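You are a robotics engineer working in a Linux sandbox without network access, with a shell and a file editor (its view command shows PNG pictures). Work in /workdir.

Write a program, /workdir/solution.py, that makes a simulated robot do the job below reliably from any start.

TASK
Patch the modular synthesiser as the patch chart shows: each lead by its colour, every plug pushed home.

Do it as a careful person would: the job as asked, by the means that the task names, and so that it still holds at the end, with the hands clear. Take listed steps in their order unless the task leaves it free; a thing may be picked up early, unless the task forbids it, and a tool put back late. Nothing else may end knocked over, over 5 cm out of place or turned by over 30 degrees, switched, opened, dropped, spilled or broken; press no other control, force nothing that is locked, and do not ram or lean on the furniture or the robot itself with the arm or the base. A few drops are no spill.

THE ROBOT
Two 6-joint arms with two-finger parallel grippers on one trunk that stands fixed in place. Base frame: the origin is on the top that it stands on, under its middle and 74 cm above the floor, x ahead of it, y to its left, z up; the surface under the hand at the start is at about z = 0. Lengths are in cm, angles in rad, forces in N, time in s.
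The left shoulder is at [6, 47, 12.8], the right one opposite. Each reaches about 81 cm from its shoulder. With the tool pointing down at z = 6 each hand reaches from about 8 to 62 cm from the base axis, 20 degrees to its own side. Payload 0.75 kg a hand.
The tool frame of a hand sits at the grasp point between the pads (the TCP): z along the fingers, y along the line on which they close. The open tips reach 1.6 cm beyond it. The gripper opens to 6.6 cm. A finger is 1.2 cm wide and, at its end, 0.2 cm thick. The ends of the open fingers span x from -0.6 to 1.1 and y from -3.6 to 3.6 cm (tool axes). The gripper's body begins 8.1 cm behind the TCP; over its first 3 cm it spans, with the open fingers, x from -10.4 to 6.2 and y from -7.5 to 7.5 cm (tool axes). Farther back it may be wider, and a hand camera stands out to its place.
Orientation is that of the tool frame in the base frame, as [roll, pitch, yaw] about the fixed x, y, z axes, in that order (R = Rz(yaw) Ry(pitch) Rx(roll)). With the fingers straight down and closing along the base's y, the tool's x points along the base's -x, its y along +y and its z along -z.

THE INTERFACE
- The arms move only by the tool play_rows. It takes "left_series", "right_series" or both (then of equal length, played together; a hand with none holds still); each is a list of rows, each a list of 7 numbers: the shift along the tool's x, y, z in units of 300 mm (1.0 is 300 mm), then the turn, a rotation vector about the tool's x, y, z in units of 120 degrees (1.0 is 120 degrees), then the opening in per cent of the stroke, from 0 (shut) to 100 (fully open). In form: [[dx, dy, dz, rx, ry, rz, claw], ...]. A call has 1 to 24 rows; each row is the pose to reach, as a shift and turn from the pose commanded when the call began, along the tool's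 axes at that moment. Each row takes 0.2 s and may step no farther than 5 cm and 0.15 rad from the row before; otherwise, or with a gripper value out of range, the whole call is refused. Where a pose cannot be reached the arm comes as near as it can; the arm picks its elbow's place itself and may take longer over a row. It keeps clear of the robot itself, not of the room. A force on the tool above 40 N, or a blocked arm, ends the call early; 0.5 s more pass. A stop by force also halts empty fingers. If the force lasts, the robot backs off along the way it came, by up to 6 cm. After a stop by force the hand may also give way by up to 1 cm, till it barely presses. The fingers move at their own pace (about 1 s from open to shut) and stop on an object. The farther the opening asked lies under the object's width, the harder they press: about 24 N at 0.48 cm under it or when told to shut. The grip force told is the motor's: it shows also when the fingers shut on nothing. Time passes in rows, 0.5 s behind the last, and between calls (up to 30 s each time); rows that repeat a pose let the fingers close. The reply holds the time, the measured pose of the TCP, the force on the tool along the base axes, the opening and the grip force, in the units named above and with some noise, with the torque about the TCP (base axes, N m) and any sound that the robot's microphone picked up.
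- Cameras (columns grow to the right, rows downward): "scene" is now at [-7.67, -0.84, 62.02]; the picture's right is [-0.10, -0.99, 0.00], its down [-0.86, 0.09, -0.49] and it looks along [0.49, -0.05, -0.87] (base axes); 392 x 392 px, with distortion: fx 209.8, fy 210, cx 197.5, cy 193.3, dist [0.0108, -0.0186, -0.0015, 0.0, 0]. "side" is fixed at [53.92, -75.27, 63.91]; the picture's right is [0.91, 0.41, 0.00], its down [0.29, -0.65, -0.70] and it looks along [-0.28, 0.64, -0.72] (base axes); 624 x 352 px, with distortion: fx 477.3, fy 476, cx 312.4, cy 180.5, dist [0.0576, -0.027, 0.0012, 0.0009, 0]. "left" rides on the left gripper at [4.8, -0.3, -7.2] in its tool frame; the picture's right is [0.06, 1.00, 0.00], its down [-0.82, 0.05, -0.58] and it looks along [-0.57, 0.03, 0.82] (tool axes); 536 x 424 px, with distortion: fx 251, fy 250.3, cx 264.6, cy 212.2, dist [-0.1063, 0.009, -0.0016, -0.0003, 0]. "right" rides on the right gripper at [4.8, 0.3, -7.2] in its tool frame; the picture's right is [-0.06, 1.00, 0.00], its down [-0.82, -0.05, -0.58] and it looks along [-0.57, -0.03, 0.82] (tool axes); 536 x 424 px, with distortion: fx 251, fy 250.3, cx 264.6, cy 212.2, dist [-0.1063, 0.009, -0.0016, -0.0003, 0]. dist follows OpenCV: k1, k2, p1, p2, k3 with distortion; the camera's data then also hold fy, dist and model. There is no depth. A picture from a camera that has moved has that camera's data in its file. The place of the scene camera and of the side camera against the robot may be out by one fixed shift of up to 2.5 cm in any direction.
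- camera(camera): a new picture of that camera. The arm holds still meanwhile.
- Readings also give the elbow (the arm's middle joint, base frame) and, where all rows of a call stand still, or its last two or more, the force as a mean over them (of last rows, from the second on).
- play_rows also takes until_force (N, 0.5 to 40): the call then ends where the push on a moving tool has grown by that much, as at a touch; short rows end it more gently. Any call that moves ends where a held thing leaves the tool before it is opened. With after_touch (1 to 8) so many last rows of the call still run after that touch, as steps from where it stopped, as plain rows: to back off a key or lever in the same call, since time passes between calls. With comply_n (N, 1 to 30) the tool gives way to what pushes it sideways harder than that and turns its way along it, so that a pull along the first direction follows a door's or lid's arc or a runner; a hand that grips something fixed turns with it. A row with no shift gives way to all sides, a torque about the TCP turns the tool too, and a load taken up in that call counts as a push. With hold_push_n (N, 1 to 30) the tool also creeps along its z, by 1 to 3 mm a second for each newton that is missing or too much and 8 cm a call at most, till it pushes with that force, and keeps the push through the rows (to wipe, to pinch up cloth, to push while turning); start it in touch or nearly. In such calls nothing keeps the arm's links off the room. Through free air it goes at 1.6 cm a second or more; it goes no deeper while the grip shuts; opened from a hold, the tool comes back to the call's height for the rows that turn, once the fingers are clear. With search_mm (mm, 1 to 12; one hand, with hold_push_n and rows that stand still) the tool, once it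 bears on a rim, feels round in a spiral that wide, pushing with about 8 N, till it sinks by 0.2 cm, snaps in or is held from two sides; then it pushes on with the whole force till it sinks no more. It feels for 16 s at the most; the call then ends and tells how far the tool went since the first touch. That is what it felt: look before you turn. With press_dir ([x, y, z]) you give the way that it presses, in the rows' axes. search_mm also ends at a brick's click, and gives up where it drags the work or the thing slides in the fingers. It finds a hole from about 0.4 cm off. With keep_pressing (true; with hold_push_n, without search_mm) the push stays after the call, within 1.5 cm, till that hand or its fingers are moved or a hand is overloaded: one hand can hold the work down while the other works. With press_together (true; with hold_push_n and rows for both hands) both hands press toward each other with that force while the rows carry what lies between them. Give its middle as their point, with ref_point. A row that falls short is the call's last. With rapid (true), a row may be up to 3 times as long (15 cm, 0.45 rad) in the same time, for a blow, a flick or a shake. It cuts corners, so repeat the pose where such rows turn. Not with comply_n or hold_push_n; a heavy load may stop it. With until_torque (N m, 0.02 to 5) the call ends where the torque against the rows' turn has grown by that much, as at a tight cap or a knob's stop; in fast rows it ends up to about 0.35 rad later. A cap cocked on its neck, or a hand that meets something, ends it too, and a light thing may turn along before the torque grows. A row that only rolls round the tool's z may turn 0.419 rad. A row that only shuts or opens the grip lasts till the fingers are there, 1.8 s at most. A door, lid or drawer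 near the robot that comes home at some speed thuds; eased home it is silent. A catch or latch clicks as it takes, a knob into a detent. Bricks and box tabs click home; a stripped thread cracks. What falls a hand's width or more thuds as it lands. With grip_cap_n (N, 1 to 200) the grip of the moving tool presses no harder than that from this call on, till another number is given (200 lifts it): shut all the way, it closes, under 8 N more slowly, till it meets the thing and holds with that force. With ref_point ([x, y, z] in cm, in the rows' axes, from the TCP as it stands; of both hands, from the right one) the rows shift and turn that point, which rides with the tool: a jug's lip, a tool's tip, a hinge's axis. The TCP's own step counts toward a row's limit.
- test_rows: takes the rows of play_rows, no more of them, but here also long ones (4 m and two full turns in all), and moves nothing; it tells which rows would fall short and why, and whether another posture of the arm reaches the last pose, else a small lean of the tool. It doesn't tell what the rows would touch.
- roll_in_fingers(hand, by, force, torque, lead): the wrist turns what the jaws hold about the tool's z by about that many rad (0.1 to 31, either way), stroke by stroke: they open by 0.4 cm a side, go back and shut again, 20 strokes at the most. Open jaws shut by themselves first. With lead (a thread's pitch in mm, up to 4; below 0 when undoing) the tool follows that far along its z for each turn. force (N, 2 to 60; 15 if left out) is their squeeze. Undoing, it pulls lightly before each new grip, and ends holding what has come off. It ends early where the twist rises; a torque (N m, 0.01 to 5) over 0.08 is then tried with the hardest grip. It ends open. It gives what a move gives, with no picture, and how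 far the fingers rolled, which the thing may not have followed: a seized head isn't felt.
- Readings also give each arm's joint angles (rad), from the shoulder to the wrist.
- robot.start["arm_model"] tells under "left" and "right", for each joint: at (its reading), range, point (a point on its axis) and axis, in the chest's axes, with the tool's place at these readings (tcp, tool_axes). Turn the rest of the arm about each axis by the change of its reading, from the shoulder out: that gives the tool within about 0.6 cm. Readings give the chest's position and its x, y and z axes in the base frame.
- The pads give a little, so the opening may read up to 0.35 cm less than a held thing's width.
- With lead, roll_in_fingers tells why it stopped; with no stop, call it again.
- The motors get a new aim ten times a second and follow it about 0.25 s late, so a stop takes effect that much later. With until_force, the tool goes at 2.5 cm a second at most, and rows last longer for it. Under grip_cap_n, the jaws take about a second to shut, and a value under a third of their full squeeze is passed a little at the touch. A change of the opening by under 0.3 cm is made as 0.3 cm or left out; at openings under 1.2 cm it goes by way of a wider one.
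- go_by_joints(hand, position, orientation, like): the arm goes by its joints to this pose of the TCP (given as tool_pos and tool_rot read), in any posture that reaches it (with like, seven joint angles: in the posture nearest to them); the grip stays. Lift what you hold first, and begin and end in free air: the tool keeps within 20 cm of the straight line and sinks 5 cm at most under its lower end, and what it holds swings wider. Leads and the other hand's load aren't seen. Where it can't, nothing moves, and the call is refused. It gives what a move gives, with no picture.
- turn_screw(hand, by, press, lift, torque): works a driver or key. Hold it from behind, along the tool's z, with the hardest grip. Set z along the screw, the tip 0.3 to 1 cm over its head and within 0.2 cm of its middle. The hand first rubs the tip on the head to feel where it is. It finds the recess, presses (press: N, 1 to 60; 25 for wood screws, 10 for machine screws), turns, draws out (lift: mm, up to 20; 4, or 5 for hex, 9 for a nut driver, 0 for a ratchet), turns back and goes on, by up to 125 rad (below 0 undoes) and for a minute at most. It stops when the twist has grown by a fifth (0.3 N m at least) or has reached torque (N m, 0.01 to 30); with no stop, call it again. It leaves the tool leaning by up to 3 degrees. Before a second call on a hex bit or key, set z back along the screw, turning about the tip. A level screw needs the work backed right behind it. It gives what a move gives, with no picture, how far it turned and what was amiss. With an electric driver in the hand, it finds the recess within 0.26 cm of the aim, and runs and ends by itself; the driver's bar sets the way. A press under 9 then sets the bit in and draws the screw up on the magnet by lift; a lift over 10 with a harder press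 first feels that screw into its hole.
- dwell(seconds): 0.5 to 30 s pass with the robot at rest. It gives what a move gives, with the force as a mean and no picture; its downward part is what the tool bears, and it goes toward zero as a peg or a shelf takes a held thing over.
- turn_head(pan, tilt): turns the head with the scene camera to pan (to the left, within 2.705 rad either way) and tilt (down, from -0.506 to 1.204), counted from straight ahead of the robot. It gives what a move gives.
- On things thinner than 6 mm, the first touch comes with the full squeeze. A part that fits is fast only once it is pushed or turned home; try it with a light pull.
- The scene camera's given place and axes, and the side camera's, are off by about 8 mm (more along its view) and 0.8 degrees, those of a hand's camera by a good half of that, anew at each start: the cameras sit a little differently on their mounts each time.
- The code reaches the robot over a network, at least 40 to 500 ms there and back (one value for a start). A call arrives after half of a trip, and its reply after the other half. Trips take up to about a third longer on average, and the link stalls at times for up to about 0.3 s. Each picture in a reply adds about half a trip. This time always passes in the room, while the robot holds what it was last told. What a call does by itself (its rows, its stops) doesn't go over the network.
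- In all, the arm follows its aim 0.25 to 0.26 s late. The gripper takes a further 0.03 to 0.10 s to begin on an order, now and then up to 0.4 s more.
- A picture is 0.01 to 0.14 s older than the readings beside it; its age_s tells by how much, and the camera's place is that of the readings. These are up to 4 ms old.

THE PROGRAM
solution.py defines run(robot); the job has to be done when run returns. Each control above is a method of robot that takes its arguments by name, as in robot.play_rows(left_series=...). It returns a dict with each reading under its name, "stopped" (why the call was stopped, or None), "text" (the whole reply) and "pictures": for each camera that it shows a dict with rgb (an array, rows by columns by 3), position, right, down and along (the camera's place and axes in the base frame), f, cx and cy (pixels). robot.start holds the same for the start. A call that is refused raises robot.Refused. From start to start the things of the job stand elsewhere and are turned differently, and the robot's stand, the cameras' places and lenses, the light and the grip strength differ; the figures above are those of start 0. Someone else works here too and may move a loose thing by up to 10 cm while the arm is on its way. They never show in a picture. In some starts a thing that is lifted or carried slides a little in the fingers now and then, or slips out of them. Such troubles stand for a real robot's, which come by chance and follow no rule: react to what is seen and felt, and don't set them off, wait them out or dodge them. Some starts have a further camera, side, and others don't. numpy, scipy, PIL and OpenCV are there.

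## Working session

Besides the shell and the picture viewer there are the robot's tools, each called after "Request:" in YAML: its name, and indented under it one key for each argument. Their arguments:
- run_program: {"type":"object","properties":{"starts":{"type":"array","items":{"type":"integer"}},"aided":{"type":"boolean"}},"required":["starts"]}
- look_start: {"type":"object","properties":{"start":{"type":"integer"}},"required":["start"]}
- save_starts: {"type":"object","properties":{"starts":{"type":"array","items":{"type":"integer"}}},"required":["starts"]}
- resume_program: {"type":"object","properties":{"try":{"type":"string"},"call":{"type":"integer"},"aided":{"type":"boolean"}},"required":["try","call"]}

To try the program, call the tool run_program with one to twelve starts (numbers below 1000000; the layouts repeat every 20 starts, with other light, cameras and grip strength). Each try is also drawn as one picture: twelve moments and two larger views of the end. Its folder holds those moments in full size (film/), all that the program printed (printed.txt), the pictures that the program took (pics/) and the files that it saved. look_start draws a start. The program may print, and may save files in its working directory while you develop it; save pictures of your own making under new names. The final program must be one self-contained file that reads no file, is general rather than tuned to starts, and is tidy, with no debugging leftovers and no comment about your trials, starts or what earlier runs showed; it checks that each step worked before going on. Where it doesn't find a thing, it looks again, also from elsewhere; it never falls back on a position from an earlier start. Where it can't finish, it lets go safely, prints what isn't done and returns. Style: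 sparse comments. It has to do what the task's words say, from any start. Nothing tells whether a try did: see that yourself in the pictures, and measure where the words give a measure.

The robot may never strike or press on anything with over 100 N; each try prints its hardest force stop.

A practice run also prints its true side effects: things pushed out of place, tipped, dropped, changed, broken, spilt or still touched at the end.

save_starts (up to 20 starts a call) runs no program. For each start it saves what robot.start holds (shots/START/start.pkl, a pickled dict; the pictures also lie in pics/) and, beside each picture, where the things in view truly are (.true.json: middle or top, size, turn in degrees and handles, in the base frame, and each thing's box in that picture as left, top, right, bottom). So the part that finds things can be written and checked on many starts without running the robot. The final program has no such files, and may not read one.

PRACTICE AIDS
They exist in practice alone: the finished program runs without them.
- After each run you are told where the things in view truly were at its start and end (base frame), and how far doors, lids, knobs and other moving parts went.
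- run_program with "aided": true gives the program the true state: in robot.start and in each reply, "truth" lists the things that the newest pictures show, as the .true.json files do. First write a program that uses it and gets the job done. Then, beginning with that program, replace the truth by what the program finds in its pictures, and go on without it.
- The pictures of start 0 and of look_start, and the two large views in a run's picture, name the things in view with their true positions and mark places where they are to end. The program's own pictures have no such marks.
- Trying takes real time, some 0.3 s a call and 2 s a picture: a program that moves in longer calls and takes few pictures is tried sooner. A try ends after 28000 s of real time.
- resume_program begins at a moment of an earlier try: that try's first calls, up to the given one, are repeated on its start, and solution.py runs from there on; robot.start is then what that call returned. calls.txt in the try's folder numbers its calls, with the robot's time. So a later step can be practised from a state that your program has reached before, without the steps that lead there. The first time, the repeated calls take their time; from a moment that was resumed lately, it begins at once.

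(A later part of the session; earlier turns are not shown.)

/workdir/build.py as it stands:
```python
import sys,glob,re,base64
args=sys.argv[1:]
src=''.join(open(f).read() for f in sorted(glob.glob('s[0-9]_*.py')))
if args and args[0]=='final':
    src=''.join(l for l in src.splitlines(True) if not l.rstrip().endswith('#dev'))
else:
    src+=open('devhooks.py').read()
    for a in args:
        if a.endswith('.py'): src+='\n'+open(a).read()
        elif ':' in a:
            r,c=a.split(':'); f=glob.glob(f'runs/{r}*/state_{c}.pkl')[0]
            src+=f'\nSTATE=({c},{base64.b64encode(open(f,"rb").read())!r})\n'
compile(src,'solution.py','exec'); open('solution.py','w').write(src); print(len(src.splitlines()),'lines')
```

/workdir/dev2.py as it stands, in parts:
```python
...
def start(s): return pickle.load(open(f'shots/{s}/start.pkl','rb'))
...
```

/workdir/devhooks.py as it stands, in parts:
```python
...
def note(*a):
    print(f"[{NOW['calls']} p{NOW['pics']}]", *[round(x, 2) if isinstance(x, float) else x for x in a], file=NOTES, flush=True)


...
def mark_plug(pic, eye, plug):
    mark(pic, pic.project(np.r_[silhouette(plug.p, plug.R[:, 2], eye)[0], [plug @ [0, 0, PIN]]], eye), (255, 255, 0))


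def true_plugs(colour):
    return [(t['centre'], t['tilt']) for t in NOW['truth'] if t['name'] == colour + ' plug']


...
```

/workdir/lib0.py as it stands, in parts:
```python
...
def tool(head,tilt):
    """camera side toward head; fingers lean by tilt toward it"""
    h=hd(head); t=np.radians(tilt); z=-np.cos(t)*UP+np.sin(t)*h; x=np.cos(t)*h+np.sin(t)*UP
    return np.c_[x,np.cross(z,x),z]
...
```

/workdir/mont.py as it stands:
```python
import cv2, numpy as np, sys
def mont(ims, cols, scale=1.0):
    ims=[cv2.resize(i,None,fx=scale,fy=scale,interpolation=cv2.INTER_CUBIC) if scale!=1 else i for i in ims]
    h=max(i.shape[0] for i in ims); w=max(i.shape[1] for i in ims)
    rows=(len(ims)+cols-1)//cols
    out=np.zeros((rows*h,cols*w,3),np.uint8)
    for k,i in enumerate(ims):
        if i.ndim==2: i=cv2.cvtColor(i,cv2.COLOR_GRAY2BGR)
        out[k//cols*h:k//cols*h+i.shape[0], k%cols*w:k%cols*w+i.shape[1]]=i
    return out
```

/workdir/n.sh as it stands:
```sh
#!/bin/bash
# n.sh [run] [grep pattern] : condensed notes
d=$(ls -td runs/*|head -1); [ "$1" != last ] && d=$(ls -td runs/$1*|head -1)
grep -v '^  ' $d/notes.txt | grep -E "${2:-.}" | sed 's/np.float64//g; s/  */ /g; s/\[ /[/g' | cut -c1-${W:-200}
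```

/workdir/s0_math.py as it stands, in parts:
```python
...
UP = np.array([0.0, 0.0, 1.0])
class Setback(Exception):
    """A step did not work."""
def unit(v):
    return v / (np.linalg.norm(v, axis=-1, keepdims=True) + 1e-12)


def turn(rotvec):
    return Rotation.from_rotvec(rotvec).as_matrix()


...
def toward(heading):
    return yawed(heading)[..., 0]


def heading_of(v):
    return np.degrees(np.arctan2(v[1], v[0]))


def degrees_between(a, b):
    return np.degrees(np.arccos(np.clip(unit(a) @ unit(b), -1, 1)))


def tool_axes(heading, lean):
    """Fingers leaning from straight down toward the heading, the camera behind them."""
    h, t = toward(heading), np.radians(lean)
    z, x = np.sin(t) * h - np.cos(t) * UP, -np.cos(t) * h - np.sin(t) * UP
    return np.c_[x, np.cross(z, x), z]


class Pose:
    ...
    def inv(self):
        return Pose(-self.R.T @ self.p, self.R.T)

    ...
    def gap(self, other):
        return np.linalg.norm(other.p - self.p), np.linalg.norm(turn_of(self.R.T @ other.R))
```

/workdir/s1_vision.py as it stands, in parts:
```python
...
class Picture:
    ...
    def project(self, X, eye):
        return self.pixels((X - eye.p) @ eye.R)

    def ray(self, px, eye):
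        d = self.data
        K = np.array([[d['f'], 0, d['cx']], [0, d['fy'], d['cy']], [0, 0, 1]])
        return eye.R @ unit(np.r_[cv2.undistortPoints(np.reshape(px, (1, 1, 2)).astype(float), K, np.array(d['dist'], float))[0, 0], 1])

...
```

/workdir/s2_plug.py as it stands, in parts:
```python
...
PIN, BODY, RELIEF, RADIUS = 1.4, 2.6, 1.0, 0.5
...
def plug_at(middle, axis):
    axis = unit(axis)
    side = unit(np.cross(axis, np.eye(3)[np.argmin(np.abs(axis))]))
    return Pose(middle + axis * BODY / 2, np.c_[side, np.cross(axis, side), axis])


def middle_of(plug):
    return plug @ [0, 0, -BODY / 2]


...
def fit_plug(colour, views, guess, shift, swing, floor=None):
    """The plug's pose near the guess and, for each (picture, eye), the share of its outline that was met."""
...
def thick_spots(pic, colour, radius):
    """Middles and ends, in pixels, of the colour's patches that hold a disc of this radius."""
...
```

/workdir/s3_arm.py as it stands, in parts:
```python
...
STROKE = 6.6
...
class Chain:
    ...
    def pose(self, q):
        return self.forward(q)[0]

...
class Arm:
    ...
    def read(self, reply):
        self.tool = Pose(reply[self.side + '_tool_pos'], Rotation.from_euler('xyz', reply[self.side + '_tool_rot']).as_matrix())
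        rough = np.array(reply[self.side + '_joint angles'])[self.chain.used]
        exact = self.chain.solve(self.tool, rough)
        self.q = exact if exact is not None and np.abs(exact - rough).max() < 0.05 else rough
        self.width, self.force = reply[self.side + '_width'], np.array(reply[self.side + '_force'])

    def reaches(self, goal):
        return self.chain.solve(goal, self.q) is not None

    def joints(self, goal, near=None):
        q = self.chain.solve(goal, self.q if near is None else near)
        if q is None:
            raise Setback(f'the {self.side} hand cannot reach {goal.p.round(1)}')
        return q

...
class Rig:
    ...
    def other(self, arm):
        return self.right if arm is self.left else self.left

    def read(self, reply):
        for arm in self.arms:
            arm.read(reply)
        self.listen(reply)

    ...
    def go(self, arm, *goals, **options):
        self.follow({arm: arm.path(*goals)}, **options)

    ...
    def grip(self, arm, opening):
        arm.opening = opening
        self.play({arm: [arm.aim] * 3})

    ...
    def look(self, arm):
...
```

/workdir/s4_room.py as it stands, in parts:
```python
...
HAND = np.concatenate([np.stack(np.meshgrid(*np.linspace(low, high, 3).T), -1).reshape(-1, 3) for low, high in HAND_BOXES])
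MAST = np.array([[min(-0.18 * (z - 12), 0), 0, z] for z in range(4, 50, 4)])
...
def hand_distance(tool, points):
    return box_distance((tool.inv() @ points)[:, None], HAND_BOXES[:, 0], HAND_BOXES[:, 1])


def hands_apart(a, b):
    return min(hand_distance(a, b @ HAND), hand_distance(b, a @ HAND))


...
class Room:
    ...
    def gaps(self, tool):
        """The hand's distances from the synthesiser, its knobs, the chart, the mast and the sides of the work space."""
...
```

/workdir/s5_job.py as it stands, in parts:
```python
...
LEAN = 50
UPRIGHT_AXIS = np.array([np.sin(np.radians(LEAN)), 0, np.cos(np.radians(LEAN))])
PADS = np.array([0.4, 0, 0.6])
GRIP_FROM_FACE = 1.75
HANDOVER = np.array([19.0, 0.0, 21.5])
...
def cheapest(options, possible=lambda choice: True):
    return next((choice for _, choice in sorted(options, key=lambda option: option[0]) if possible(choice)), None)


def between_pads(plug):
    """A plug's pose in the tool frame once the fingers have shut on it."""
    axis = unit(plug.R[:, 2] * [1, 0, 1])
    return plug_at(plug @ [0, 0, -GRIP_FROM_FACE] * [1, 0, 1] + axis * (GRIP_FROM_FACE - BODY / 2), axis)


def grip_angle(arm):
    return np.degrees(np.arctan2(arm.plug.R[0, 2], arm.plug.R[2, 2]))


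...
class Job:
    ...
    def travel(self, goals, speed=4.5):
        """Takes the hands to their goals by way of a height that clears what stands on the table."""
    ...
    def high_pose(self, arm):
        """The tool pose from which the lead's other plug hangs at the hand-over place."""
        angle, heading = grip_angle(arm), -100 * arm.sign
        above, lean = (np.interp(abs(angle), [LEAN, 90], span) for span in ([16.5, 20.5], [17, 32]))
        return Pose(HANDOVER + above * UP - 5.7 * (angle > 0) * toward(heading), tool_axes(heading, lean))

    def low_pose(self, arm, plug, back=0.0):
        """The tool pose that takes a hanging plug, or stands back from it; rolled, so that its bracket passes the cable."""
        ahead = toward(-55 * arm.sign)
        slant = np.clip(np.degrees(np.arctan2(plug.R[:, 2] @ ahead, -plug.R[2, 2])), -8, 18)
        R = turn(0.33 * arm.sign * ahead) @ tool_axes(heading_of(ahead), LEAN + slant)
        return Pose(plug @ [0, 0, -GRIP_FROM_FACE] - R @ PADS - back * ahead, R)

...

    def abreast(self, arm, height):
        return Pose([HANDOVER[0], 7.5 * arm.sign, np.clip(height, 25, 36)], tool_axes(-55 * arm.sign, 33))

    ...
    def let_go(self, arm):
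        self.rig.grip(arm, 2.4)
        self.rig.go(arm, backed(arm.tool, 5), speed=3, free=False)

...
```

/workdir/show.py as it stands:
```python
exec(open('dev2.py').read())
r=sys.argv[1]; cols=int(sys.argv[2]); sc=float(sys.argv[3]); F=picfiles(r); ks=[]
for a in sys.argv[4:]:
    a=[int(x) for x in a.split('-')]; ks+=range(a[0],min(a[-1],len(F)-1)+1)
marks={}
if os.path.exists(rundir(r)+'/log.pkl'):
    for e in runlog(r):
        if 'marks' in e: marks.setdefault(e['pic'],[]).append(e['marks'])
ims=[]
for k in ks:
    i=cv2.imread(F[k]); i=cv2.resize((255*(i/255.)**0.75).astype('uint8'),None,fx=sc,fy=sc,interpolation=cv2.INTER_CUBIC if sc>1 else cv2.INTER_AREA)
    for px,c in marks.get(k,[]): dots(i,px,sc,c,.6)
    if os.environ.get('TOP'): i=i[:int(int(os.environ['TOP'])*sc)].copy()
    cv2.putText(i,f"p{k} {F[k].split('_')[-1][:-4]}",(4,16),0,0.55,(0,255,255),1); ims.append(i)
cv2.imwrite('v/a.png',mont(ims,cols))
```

View /workdir/v/a.png

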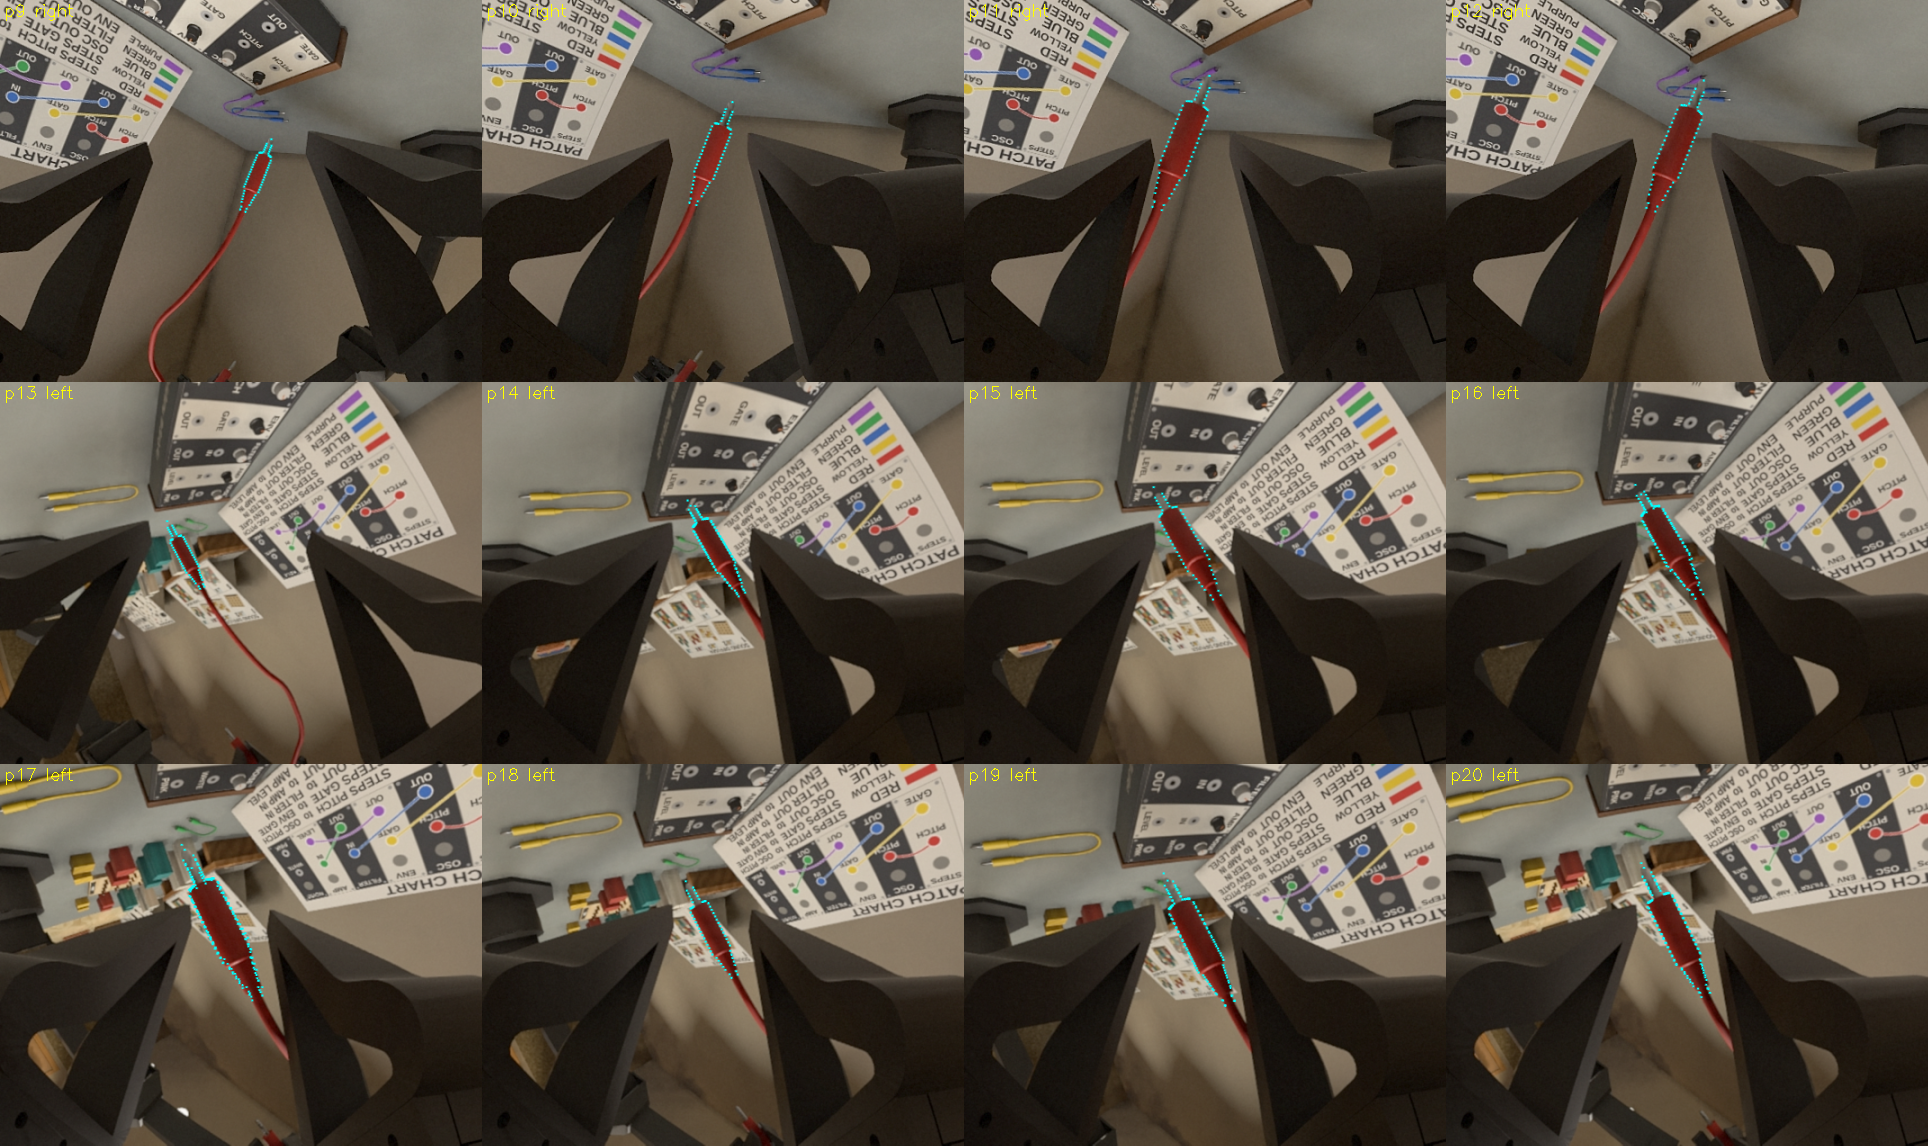

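```bash
cd /workdir && python3 show.py 019 4 0.9 36 39 40-47 63 64
```

```text
(no output)
```

View /workdir/v/a.png

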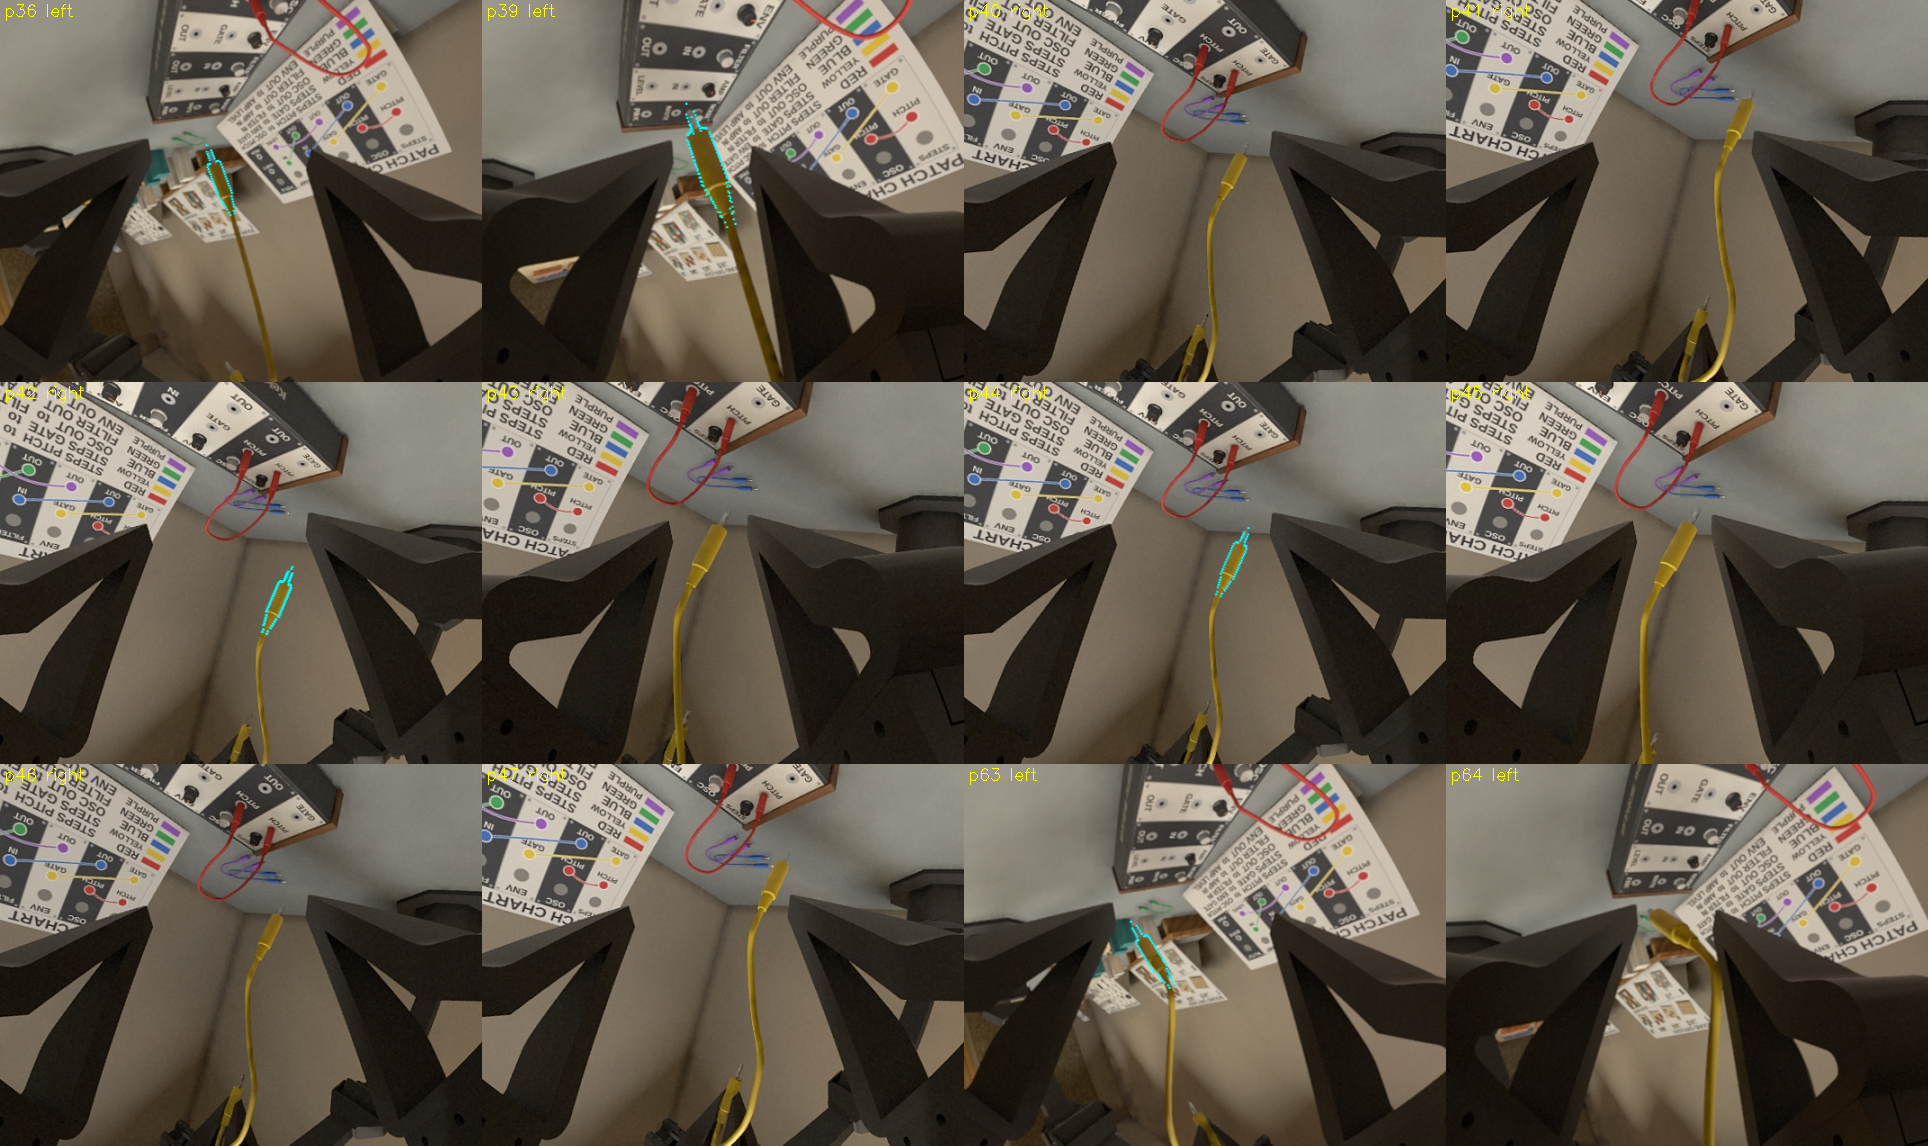

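```bash
cd /workdir && cp s5_job.py old/s5_job_019.py && python3 - <<'EOF'
s=open('s5_job.py').read()
a=s.index("    def low_pose(self"); b=s.index("    def abreast(self")
new='''    def facing(self, arm, heading, lean, roll=0.33):
        """Tool axes for taking a hanging plug; rolled, so that the hand's bracket passes the cable."""
        return turn(roll * arm.sign * toward(-heading * arm.sign)) @ tool_axes(-heading * arm.sign, lean)

    def low_pose(self, R, plug, back=0.0):
        return Pose(plug @ [0, 0, -GRIP_FROM_FACE] - R @ PADS - back * unit(R[:, 2] * [1, 1, 0]), R)

    def hanging_plug(self, pic, colour, expected, nod):
        """The plug that hangs near the expected pose; nod is how far it may tip along the line of sight."""
        found = []
        distance = np.linalg.norm(middle_of(expected) - pic.pose.p)
        for size in (0.36, 0.24):
            for spot in thick_spots(pic, colour, size * pic.data['f'] / distance)[:4]:
                sight, end = (pic.ray(px, pic.pose) for px in spot)
                middle, across = pic.pose.p + distance * sight, unit(np.cross(sight, end))
                axis = unit(expected.R[:, 2] - across * (across @ expected.R[:, 2]))
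                if np.linalg.norm(middle - middle_of(expected)) < 9:
                    guess = Pose(middle + axis * BODY / 2, np.c_[across, np.cross(axis, across), axis])
                    plug, (share,) = fit_plug(colour, [(pic, pic.pose)], guess, [0.4, 2, 1], [0.1, nod])
                    mark_plug(pic, pic.pose, plug)  #dev
                    note('hanging', size, middle_of(plug), plug.R[:, 2], share, true_plugs(colour))  #dev
                    if share > 0.5:
                        found.append((-share, plug))
            if found:
                return cheapest(found)

    def spot_hanging(self, arm, colour):
        """The hanging plug's pose from two points of view, since one alone leaves its slant open."""
        rig, holder = self.rig, self.rig.other(arm)
        plug, planes = plug_at(HANDOVER, -UP), []
        for heading, lean, back in ((90, 55, 8), (55, 50, 6), (75, 38, 8), (45, 62, 7)):
            self.travel({holder: self.high_pose(holder), arm: self.low_pose(self.facing(arm, heading, lean), plug, back)}, speed=3.5)
            pic = rig.look(arm)
            seen = holder.holds and self.hanging_plug(pic, colour, plug, 0.15)
            if seen:
                plug = seen
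                planes.append(unit(np.cross(plug.p - pic.pose.p, plug.R[:, 2])))
            if len(planes) == 2:
                axis = np.linalg.lstsq(np.r_[planes, 0.04 * np.eye(3)], np.r_[0, 0, 0.04 * plug.R[:, 2]], rcond=None)[0]
                return self.hanging_plug(pic, colour, plug_at(middle_of(plug), axis), 0.015)

    def taking_axes(self, arm, plug):
        holder, axis = self.rig.other(arm), plug.R[:, 2]
        options = []
        for heading in (55, 70, 85, 100, 40):
            for lean in range(35, 81, 3):
                for roll in (0.33, 0.48, 0.18, -0.33, -0.48):
                    R = self.facing(arm, heading, lean, roll)
                    x, y, z = axis @ R
                    cost = ((np.degrees(np.arctan2(x, z)) - LEAN) / 6) ** 2 + (y / 0.4) ** 4 + ((heading - 55) / 30) ** 2
                    options.append((cost + (max(LEAN - lean, 0) / 5) ** 2 + (abs(roll) < 0.2) * 3 + (roll < 0) * 2, R))

        def possible(R):
            tools = [self.low_pose(R, plug, back) for back in (0, 3)]
            return all(hands_apart(tool, holder.tool) > 2 and self.room.gaps(tool).min() > 2 and arm.reaches(tool) for tool in tools)

        return cheapest(options, possible)

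    def take(self, arm, colour):
        """Takes the plug that hangs from the other hand."""
        rig, holder = self.rig, self.rig.other(arm)
        arm.opening = STROKE
        plug = self.spot_hanging(arm, colour)
        R = plug and self.taking_axes(arm, plug)
        if R is None or not plug:
            raise Setback('no plug hangs where it can be taken')
        note('axes', heading_of(R[:, 2]), degrees_between(R[:, 2], -UP), plug.R[:, 2] @ R)  #dev
        arm.opening = 3.2
        for back in (3, 0, 0, 0):
            goal = self.low_pose(R, plug, back)
            note('take', *arm.tool.gap(goal), hands_apart(goal, holder.tool))  #dev
            if hands_apart(goal, holder.tool) < 1:
                raise Setback('the plug hangs too near the other hand')
            rig.go(arm, goal, speed=2)
            plug = self.hanging_plug(rig.look(arm), colour, plug, 0.015) or plug
            spy(self)  #dev
            if not back and arm.tool.gap(self.low_pose(R, plug))[0] < 0.35:
                break
        rig.grip(arm, 0)
        arm.plug, arm.upright = between_pads(arm.tool.inv() @ plug), True
        note('taken', arm.width, arm.plug.p, grip_angle(arm))  #dev
        if arm.width < 0.7:
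            self.let_go(arm)
            raise Setback('the hanging plug was missed')

'''
open('s5_job.py','w').write(s[:a]+new+s[b:])
EOF
cat >> devhooks.py <<'EOF'


def spy(job):
    pass
EOF
cat > e7.py <<'EOF'
def spy(job):
    job.rig.robot.camera(camera='side'); job.rig.robot.camera(camera='scene'); job.rig.look(job.rig.right)
def resumed(job):
    job.take(job.rig.left,'red')
    spy(job)
EOF
python3 build.py e7.py 019:30
```

```text
1565 lines
```

Request:
resume_program:
  try: "019_start0"
  call: 30
  aided: true

```text
start 0: the program ran to its end; ended at 49 s after 0 calls; force stops 0; side effects: synth red lead b is still touched; synth red lead is still touched; synth red lead a does not stay where it was left; picture: runs/020_start0/film.png
truly, at the start (base frame, cm): red synth lead middle [29.1, 23.5, 0.2]; red plug middle [21.3, 22.4, 0.5], turned 112.0 degrees; red plug middle [22.6, 19.0, 0.5], turned 112.0 degrees; yellow synth lead middle [21.3, -23.7, 0.2]; yellow plug middle [13.4, -23.0, 0.5], turned 98.0 degrees; yellow plug middle [13.9, -26.6, 0.5], turned 98.0 degrees; blue synth lead middle [48.4, 27.7, 0.2]; blue plug middle [41.3, 31.3, 0.5], turned 77.0 degrees; blue plug middle [40.5, 27.8, 0.5], turned 76.0 degrees; green synth lead middle [47.9, -41.6, 0.2]; green plug middle [42.3, -36.0, 0.5], turned 58.0 degrees; green plug middle [40.4, -39.1, 0.5], turned 58.0 degrees; purple synth lead middle [49.4, 23.9, 0.4]; purple plug middle [41.4, 23.4, 0.5], turned 105.0 degrees; purple plug middle [42.5, 20.3, 0.5], turned 104.0 degrees; modular synthesiser middle [30.2, -3.7, 3.1], turned -77.0 degrees
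truly, at the end (base frame, cm): red synth lead middle [19.9, -0.7, 32.2]; red plug middle [17.7, -1.6, 19.8], turned 41.0 degrees; red plug middle [20.3, -6.6, 37.2], turned 172.0 degrees; yellow synth lead middle [21.3, -23.7, 0.2]; yellow plug middle [13.4, -23.0, 0.5], turned 98.0 degrees; yellow plug middle [13.9, -26.6, 0.5], turned 98.0 degrees; blue synth lead middle [48.4, 27.7, 0.2]; blue plug middle [41.3, 31.3, 0.5], turned 77.0 degrees; blue plug middle [40.5, 27.8, 0.5], turned 76.0 degrees; green synth lead middle [47.9, -41.6, 0.2]; green plug middle [42.3, -36.0, 0.5], turned 58.0 degrees; green plug middle [40.4, -39.1, 0.5], turned 58.0 degrees; purple synth lead middle [49.4, 23.9, 0.4]; purple plug middle [41.4, 23.4, 0.5], turned 105.0 degrees; purple plug middle [42.5, 20.3, 0.5], turned 104.0 degrees; modular synthesiser middle [30.2, -3.7, 3.1], turned -77.0 degrees
<run_path>.Setback: the left hand cannot reach [17.   8.1 22.6]
```

```bash
cd /workdir && W=190 ./n.sh last; ls $(ls -td runs/*|head -1)/pics | head -60
```

```text
[30 p0] Traceback (most recent call last):
<run_path>.Setback: the left hand cannot reach [17. 8.1 22.6]
[30 p0] t 0 real time 0.03 cpu 0.36ls: cannot access 'runs/020_start0/pics': No such file or directory
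```

```bash
cd /workdir && cat t15.py | head -30; cat > t17.py <<'EOF'
exec(open('dev2.py').read())
class R: start=start(0)
job=Job(R); arm=job.rig.left
for back in (0,4,8):
  print('back',back)
  for lean in (20,30,40,50,60,70,80):
    print(lean,' '.join(str(h)+':'+''.join('x' if arm.reaches(job.low_pose(job.facing(arm,h,lean,r),plug_at(HANDOVER,-UP),back)) else '.' for r in (-.48,-.33,0,.33,.48)) for h in (10,25,40,55,70,85,100,115)))
EOF
python3 t17.py
```

```text
exec(open('dev2.py').read())
src=open('devhooks.py').read().replace("open('notes.txt', 'w')","sys.stdout")
exec(src)
def state(r,c): return inflate(pickle.load(open(glob.glob(f'runs/{r}*/state_{c}.pkl')[0],'rb')),{})
if __name__=='__main__':
  for c in (97,220):
    job=state('016',c); rig=job.rig
    def play(aims,**o):
        a,b=rig.arms
        for i in range(len(aims[a])):
            A,B=a.chain.pose(aims[a][i]),b.chain.pose(aims[b][i])
            print(i,A.p,B.p,round(hands_apart(A,B),1),round(np.linalg.norm(A.p-B.p),1))
    rig.play=play; rig.grip=lambda *a:None
    job.swap(min(rig.arms,key=lambda a:a.plug.R[2,2]) if c==220 else min(rig.arms,key=lambda a:a.upright))
    print([(a.side,a.upright,a.tool.p) for a in rig.arms])
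back 0
20 10:xxxx. 25:xxxxx 40:xxxxx 55:xxxxx 70:xxxxx 85:xxxxx 100:xxxxx 115:xxxxx
30 10:xxxxx 25:xxxxx 40:xxxxx 55:xxxxx 70:xxxxx 85:xxxxx 100:xxxxx 115:xxxxx
40 10:xxxxx 25:xxxxx 40:xxxxx 55:xxxxx 70:xxxxx 85:xxxxx 100:xxxxx 115:xxxxx
50 10:xxxxx 25:xxxxx 40:xxxxx 55:xxxxx 70:xxxxx 85:xxxxx 100:xxxxx 115:xxxxx
60 10:xxxxx 25:xxxxx 40:xxxxx 55:.xxxx 70:x..xx 85:xxx.. 100:xxxxx 115:xxxxx
70 10:xxxxx 25:xxxxx 40:xxxxx 55:xxxxx 70:x..xx 85:xxx.. 100:xxxxx 115:xxxxx
80 10:xxxxx 25:xxxxx 40:xxxxx 55:.xxxx 70:..xxx 85:xxx.. 100:xxxxx 115:xxxxx
back 4
20 10:xxx.. 25:xxxxx 40:xxxxx 55:xxxxx 70:xxxxx 85:xxxxx 100:xxxxx 115:xxxxx
30 10:xxxx. 25:xxxxx 40:xxxxx 55:xxxxx 70:xxxxx 85:xxxxx 100:xxxxx 115:xxxxx
40 10:xxxxx 25:xxxxx 40:xxxxx 55:xxxxx 70:xxxxx 85:xxxxx 100:xxxxx 115:xxxxx
50 10:xxxxx 25:xxxxx 40:xxxxx 55:.xxxx 70:xxxxx 85:xxxxx 100:xxxx. 115:xxxxx
60 10:xxxxx 25:xxxxx 40:xxxxx 55:..xxx 70:...xx 85:xx... 100:xxxx. 115:xxxxx
70 10:xxxxx 25:xxxxx 40:xxxxx 55:.xxxx 70:...xx 85:xx... 100:xxxxx 115:xxxxx
80 10:xxxxx 25:xxxxx 40:xxxxx 55:xxxxx 70:..xxx 85:xxx.. 100:xxxxx 115:xxxxx
back 8
20 10:xxx.. 25:xxxx. 40:xxxxx 55:xxxxx 70:xxxxx 85:xxxxx 100:xxxxx 115:xxxxx
30 10:xxxx. 25:.xxxx 40:..xxx 55:xxxxx 70:xxxxx 85:xxxxx 100:xxx.. 115:xxxx.
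40 10:xxxxx 25:.xxxx 40:..xxx 55:..xxx 70:x..xx 85:xx... 100:xxx.. 115:xxx..
50 10:xxxxx 25:xxxxx 40:..xxx 55:...xx 70:....x 85:xx... 100:xxx.. 115:xxxx.
60 10:xxxxx 25:xxxxx 40:..xxx 55:...xx 70:..... 85:x.... 100:xxx.. 115:xxxx.
70 10:xxxxx 25:xxxxx 40:xxxxx 55:...xx 70:..... 85:..... 100:xxx.. 115:xxxxx
80 10:xxxxx 25:xxxxx 40:xxxxx 55:...xx 70:..... 85:..... 100:xxxxx 115:xxxxx
```

```bash
cd /workdir && cat > t17.py <<'EOF'
exec(open('dev2.py').read())
class R: start=start(0)
job=Job(R)
for arm in job.rig.arms:
  holder=job.rig.other(arm); holder.plug=plug_at(PADS,UPRIGHT_AXIS)
  for h,l,r,b in ((85,32,.2,11),(85,28,.2,11),(85,25,.33,11),(85,25,0,11),(90,25,.1,11),(55,50,.33,6),(55,55,.33,6),(100,45,0,9),(35,55,.33,6),(30,55,.33,6)):
    out=''
    for d in ([0,0,0],[2,0,0],[-2,0,0],[0,2,0],[0,-2,0],[0,0,2],[0,0,-2]):
        t=job.low_pose(job.facing(arm,h,l,r),plug_at(HANDOVER+d,-UP),b); out+='x' if arm.reaches(t) else '.'
    t=job.low_pose(job.facing(arm,h,l,r),plug_at(HANDOVER,-UP),b)
    cable=HANDOVER+np.array([[0,arm.sign*y,z] for y,z in ((0,4),(1,8),(2,12),(2,16),(0,19))])
    print(arm.side,h,l,r,b,out,hands_apart(t,job.high_pose(holder)).round(1),hand_distance(t,cable).round(1),(hand_distance(t,MAST[2:])-2).round(1),(t@HAND)[:,2].min().round(1))
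EOF
python3 t17.py
```

```text
left 85 32 0.2 11 ....... 12.0 6.3 11.4 20.4
left 85 28 0.2 11 ....x.. 11.0 6.0 10.5 20.4
left 85 25 0.33 11 xxx.xxx 11.3 7.3 7.1 20.3
left 85 25 0 11 xx..xxx 10.2 3.9 14.9 20.7
left 90 25 0.1 11 .x..x.. 10.3 3.9 13.5 20.6
left 55 50 0.33 6 xxxxxxx 10.2 5.5 4.6 20.3
left 55 55 0.33 6 xxxxxxx 11.5 5.5 4.9 20.3
left 100 45 0 9 xx..xxx 12.5 6.5 18.7 20.7
left 35 55 0.33 6 xxxxxxx 10.1 5.5 1.6 20.3
left 30 55 0.33 6 xxxxxxx 9.7 5.5 0.4 20.3
right 85 32 0.2 11 ....... 12.0 6.3 11.4 20.4
right 85 28 0.2 11 ...x... 11.0 6.0 10.5 20.4
right 85 25 0.33 11 xxxx.xx 11.3 7.3 7.1 20.3
right 85 25 0 11 xx.x.xx 10.2 3.9 14.9 20.7
right 90 25 0.1 11 .x.x... 10.3 3.9 13.5 20.6
right 55 50 0.33 6 xxxxxxx 10.2 5.5 4.6 20.3
right 55 55 0.33 6 xxxxxxx 11.5 5.5 4.9 20.3
right 100 45 0 9 xx.x..x 12.5 6.5 18.7 20.7
right 35 55 0.33 6 xxxxxxx 10.1 5.5 1.6 20.3
right 30 55 0.33 6 xxxxxxx 9.7 5.5 0.4 20.3
```

```bash
cd /workdir && cat > t17.py <<'EOF'
exec(open('dev2.py').read())
class R: start=start(0)
job=Job(R)
for arm in job.rig.arms[:1]:
  pic=Picture(R.start['pictures'][arm.side])
  holder=job.rig.other(arm); holder.plug=plug_at(PADS,UPRIGHT_AXIS)
  for h,l,r,b,lat,up in ((62,45,.33,6,5,4),(60,55,.33,6,5,4),(55,55,.33,6,6,5),(55,55,.33,6,7,7),(60,35,.33,7,5,4),(75,25,.33,9,0,0),(75,25,.33,9,2,0),(80,20,.33,9,1,0),(45,55,.33,5,0,0),(40,55,.33,5,0,0),(45,55,.33,6,0,0)):
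    out=''
    off=lat*toward(arm.sign*(90-h))+up*UP
    for d in ([0,0,0],[2,0,0],[-2,0,0],[0,2,0],[0,-2,0],[0,0,2],[0,0,-2]):
        t=job.low_pose(job.facing(arm,h,l,r),plug_at(HANDOVER+d+off,-UP),b); out+='x' if arm.reaches(t) else '.'
    t=job.low_pose(job.facing(arm,h,l,r),plug_at(HANDOVER+off,-UP),b)
    cable=HANDOVER+np.array([[0,arm.sign*y,z] for y,z in ((0,4),(1,8),(2,12),(2,16),(0,19))])
    e=t@arm.eye
    print(arm.side,h,l,r,b,lat,up,out,hands_apart(t,job.high_pose(holder)).round(1),hand_distance(t,cable).round(1),(hand_distance(t,MAST[2:])-2).round(1),'LOS',heading_of(HANDOVER-e.p).round(),pic.project(HANDOVER,e).round(),arm.joints(t) if arm.reaches(t) else '')
EOF
python3 t17.py
```

```text
left 62 45 0.33 6 5 4 xxx.xxx 9.2 4.5 11.0 LOS -70.0 [189. 158.] [ 1.499 -0.182  1.866 -0.688  0.895  0.563]
left 60 55 0.33 6 5 4 ....x.. 11.3 5.1 11.3 LOS -72.0 [181. 142.] 
left 55 55 0.33 6 6 5 ....x.. 10.6 5.5 11.5 LOS -71.0 [161. 131.] 
left 55 55 0.33 6 7 7 ....... 9.4 5.3 12.6 LOS -74.0 [137. 105.] 
left 60 35 0.33 7 5 4 xxxxxxx 7.4 3.2 9.6 LOS -62.0 [209. 177.] [ 1.538 -0.086  1.693 -0.585  1.151  0.524]
left 75 25 0.33 9 0 0 xxxxxxx 8.5 5.7 4.3 LOS -49.0 [330. 230.] [ 1.626 -0.033  1.711 -0.464  1.16   0.365]
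left 75 25 0.33 9 2 0 xxxxxxx 7.4 5.7 6.2 LOS -56.0 [302. 237.] [ 1.57  -0.051  1.732 -0.449  1.133  0.312]
left 80 20 0.33 9 1 0 xxxxxxx 7.5 4.4 5.0 LOS -52.0 [331. 235.] [ 1.583 -0.002  1.653 -0.398  1.213  0.216]
left 45 55 0.33 5 0 0 xxxxxxx 9.9 4.8 3.5 LOS -38.0 [278. 182.] [ 1.732  0.043  1.835 -1.074  1.074  1.233]
left 40 55 0.33 5 0 0 xxxxxxx 9.5 4.8 2.8 LOS -33.0 [278. 182.] [ 1.749  0.1    1.762 -1.06   1.169  1.271]
left 45 55 0.33 6 0 0 xxxxxxx 10.8 5.5 3.0 LOS -38.0 [280. 183.] [ 1.758  0.032  1.849 -1.074  1.094  1.249]
```

```bash
cd /workdir && cat > t17.py <<'EOF'
exec(open('dev2.py').read())
class R: start=start(0)
job=Job(R)
for arm in job.rig.arms[:1]:
  pic=Picture(R.start['pictures'][arm.side])
  holder=job.rig.other(arm); holder.plug=plug_at(PADS,UPRIGHT_AXIS)
  for h,l,r,b,up in [(h,l,r,b,up) for h in (70,80) for l in (25,35) for r in (0,.2) for b in (7,9) for up in (0,3)]:
    out=''
    def T(d):
        Rr=job.facing(arm,h,l,r); return Pose(HANDOVER+d+up*UP-b*toward(-h*arm.sign)-Rr@PADS,Rr)
    for d in ([0,0,0],[2,0,0],[-2,0,0],[0,2,0],[0,-2,0],[0,0,2],[0,0,-2]):
        t=T(np.array(d)); out+='x' if arm.reaches(t) else '.'
    t=T(0)
    cable=HANDOVER+np.array([[0,arm.sign*y,z] for y,z in ((0,4),(1,8),(2,12),(2,16),(0,19))])
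    e=t@arm.eye
    print(arm.side,h,l,r,b,up,out,hands_apart(t,job.high_pose(holder)).round(1),hand_distance(t,cable).round(1),(hand_distance(t,MAST[2:])-2).round(1),'LOS',heading_of(HANDOVER-e.p).round(),pic.project(HANDOVER,e).round(),arm.joints(t) if arm.reaches(t) else '')
EOF
python3 t17.py
```

```text
left 70 25 0 7 0 xxxxxxx 6.2 0.6 11.1 LOS -69.0 [258. 255.] [ 1.337 -0.076  1.741 -0.056  1.044  0.132]
left 70 25 0 7 3 xxxxxxx 6.2 0.3 11.5 LOS -69.0 [260. 212.] [ 1.337 -0.08   1.646 -0.053  1.143  0.126]
left 70 25 0 9 0 xxx.xxx 8.1 2.2 11.2 LOS -69.0 [257. 265.] [ 1.344 -0.141  1.812 -0.06   1.038  0.141]
left 70 25 0 9 3 xxx.xxx 8.1 1.6 11.7 LOS -69.0 [259. 225.] [ 1.344 -0.145  1.717 -0.057  1.138  0.134]
left 70 25 0.2 7 0 xxxxxxx 6.2 1.7 9.4 LOS -65.0 [258. 255.] [ 1.446 -0.054  1.729 -0.309  1.091  0.27 ]
left 70 25 0.2 7 3 xxxxxxx 6.1 1.2 9.9 LOS -65.0 [251. 212.] [ 1.446 -0.059  1.635 -0.295  1.186  0.238]
left 70 25 0.2 9 0 xxxxxxx 8.2 2.6 9.6 LOS -65.0 [257. 265.] [ 1.46  -0.117  1.8   -0.315  1.088  0.287]
left 70 25 0.2 9 3 xxxxxxx 8.1 2.1 10.0 LOS -65.0 [250. 226.] [ 1.46  -0.123  1.706 -0.301  1.183  0.254]
left 70 35 0 7 0 xxx.xxx 8.4 2.6 11.1 LOS -69.0 [259. 236.] [ 1.349 -0.17   1.901 -0.101  0.807  0.173]
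left 70 35 0 7 3 xxx.xxx 8.7 2.3 11.6 LOS -69.0 [261. 191.] [ 1.349 -0.181  1.811 -0.092  0.907  0.16 ]
left 70 35 0 9 0 ....x.. 10.4 4.3 11.4 LOS -69.0 [258. 243.] 
left 70 35 0 9 3 ....x.. 10.5 4.2 11.9 LOS -69.0 [260. 203.] 
left 70 35 0.2 7 0 xxx.xxx 8.5 2.8 9.6 LOS -66.0 [259. 236.] [ 1.458 -0.148  1.89  -0.394  0.866  0.347]
left 70 35 0.2 7 3 xxx.xxx 8.6 2.8 10.0 LOS -66.0 [252. 192.] [ 1.458 -0.16   1.801 -0.365  0.959  0.3  ]
left 70 35 0.2 9 0 ....x.x 10.5 4.5 9.9 LOS -67.0 [258. 243.] 
left 70 35 0.2 9 3 ....x.. 10.4 4.4 10.2 LOS -67.0 [252. 203.] 
left 80 25 0 7 0 xxxxxxx 6.5 0.5 12.4 LOS -79.0 [258. 255.] [ 1.257 -0.075  1.74   0.068  1.045 -0.161]
left 80 25 0 7 3 xxxxxxx 6.5 0.2 12.9 LOS -79.0 [260. 212.] [ 1.257 -0.079  1.645  0.064  1.145 -0.154]
left 80 25 0 9 0 xxx.xxx 8.5 2.1 12.9 LOS -79.0 [257. 265.] [ 1.248 -0.139  1.81   0.072  1.04  -0.171]
left 80 25 0 9 3 xxx.xxx 8.5 1.5 13.5 LOS -79.0 [259. 225.] [ 1.248 -0.144  1.716  0.068  1.14  -0.164]
left 80 25 0.2 7 0 xxxxxxx 6.5 1.4 10.9 LOS -75.0 [258. 255.] [ 1.369 -0.084  1.763 -0.199  1.024 -0.007]
left 80 25 0.2 7 3 xxxxxxx 6.5 0.9 11.3 LOS -75.0 [251. 212.] [ 1.369 -0.089  1.669 -0.188  1.121 -0.029]
left 80 25 0.2 9 0 xxx.xxx 8.5 2.4 11.5 LOS -75.0 [257. 265.] [ 1.367 -0.149  1.833 -0.198  1.018 -0.008]
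left 80 25 0.2 9 3 xxx.xxx 8.5 1.8 11.9 LOS -75.0 [250. 226.] [ 1.367 -0.155  1.739 -0.188  1.116 -0.03 ]
left 80 35 0 7 0 xxx.xxx 8.8 2.5 12.7 LOS -79.0 [259. 236.] [ 1.243 -0.169  1.899  0.121  0.81  -0.21 ]
left 80 35 0 7 3 xxx.xxx 9.1 2.3 13.2 LOS -79.0 [261. 191.] [ 1.243 -0.179  1.81   0.111  0.91  -0.195]
left 80 35 0 9 0 ....x.. 10.8 4.2 13.4 LOS -79.0 [258. 243.] 
left 80 35 0 9 3 ....x.. 10.7 4.1 13.9 LOS -79.0 [260. 203.] 
left 80 35 0.2 7 0 xxx.xxx 8.8 2.6 11.2 LOS -76.0 [259. 236.] [ 1.355 -0.178  1.92  -0.198  0.784 -0.01 ]
left 80 35 0.2 7 3 xx..xxx 9.0 2.6 11.6 LOS -76.0 [252. 192.] [ 1.355 -0.189  1.831 -0.181  0.883 -0.035]
left 80 35 0.2 9 0 ....x.. 10.8 4.3 12.0 LOS -77.0 [258. 243.] 
left 80 35 0.2 9 3 ....x.. 10.6 4.3 12.4 LOS -77.0 [252. 203.] 
```

```bash
cd /workdir && python3 - <<'EOF'
s=open('s5_job.py').read()
s=s.replace("back * unit(R[:, 2] * [1, 1, 0]), R)","back * unit(np.cross(R[:, 1], UP)), R)")
a=s.index("        for heading, lean, back in ((90, 55, 8)"); b=s.index("            pic = rig.look(arm)\n            seen = holder")
s=s[:a]+'''        for heading, lean, back in ((72, 26, 8.5), (45, 55, 5), (58, 40, 6), (80, 20, 9)):
            tool = self.low_pose(self.facing(arm, heading, lean), plug, back)
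            if not arm.reaches(tool) or self.room.gaps(tool).min() < 1.5:
                continue
            self.travel({holder: self.high_pose(holder), arm: tool}, speed=3.5)
'''+s[b:]
open('s5_job.py','w').write(s)
EOF
python3 build.py e7.py 019:30
```

```text
1568 lines
```

Request:
resume_program:
  try: "019_start0"
  call: 30
  aided: true

```text
start 0: the program ran to its end; ended at 66 s after 25 calls; force stops 0; side effects: synth red lead a is still touched; synth red lead b is still touched; picture: runs/021_start0/film.png
truly, at the start (base frame, cm): red synth lead middle [29.1, 23.5, 0.2]; red plug middle [21.3, 22.4, 0.5], turned 112.0 degrees; red plug middle [22.6, 19.0, 0.5], turned 112.0 degrees; yellow synth lead middle [21.3, -23.7, 0.2]; yellow plug middle [13.4, -23.0, 0.5], turned 98.0 degrees; yellow plug middle [13.9, -26.6, 0.5], turned 98.0 degrees; blue synth lead middle [48.4, 27.7, 0.2]; blue plug middle [41.3, 31.3, 0.5], turned 77.0 degrees; blue plug middle [40.5, 27.8, 0.5], turned 76.0 degrees; green synth lead middle [47.9, -41.6, 0.2]; green plug middle [42.3, -36.0, 0.5], turned 58.0 degrees; green plug middle [40.4, -39.1, 0.5], turned 58.0 degrees; purple synth lead middle [49.4, 23.9, 0.4]; purple plug middle [41.4, 23.4, 0.5], turned 105.0 degrees; purple plug middle [42.5, 20.3, 0.5], turned 104.0 degrees; modular synthesiser middle [30.2, -3.7, 3.1], turned -77.0 degrees
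truly, at the end (base frame, cm): red synth lead middle [20.6, -0.6, 31.3]; red plug middle [18.8, -0.9, 18.7], turned 34.0 degrees; red plug middle [20.3, -6.7, 36.6], turned 172.0 degrees; yellow synth lead middle [21.3, -23.7, 0.2]; yellow plug middle [13.4, -23.0, 0.5], turned 98.0 degrees; yellow plug middle [13.9, -26.6, 0.5], turned 98.0 degrees; blue synth lead middle [48.4, 27.7, 0.2]; blue plug middle [41.3, 31.3, 0.5], turned 77.0 degrees; blue plug middle [40.5, 27.8, 0.5], turned 76.0 degrees; green synth lead middle [47.9, -41.6, 0.2]; green plug middle [42.3, -36.0, 0.5], turned 58.0 degrees; green plug middle [40.4, -39.1, 0.5], turned 58.0 degrees; purple synth lead middle [49.4, 23.9, 0.4]; purple plug middle [41.4, 23.4, 0.5], turned 105.0 degrees; purple plug middle [42.5, 20.3, 0.5], turned 104.0 degrees; modular synthesiser middle [30.2, -3.7, 3.1], turned -77.0 degrees
```

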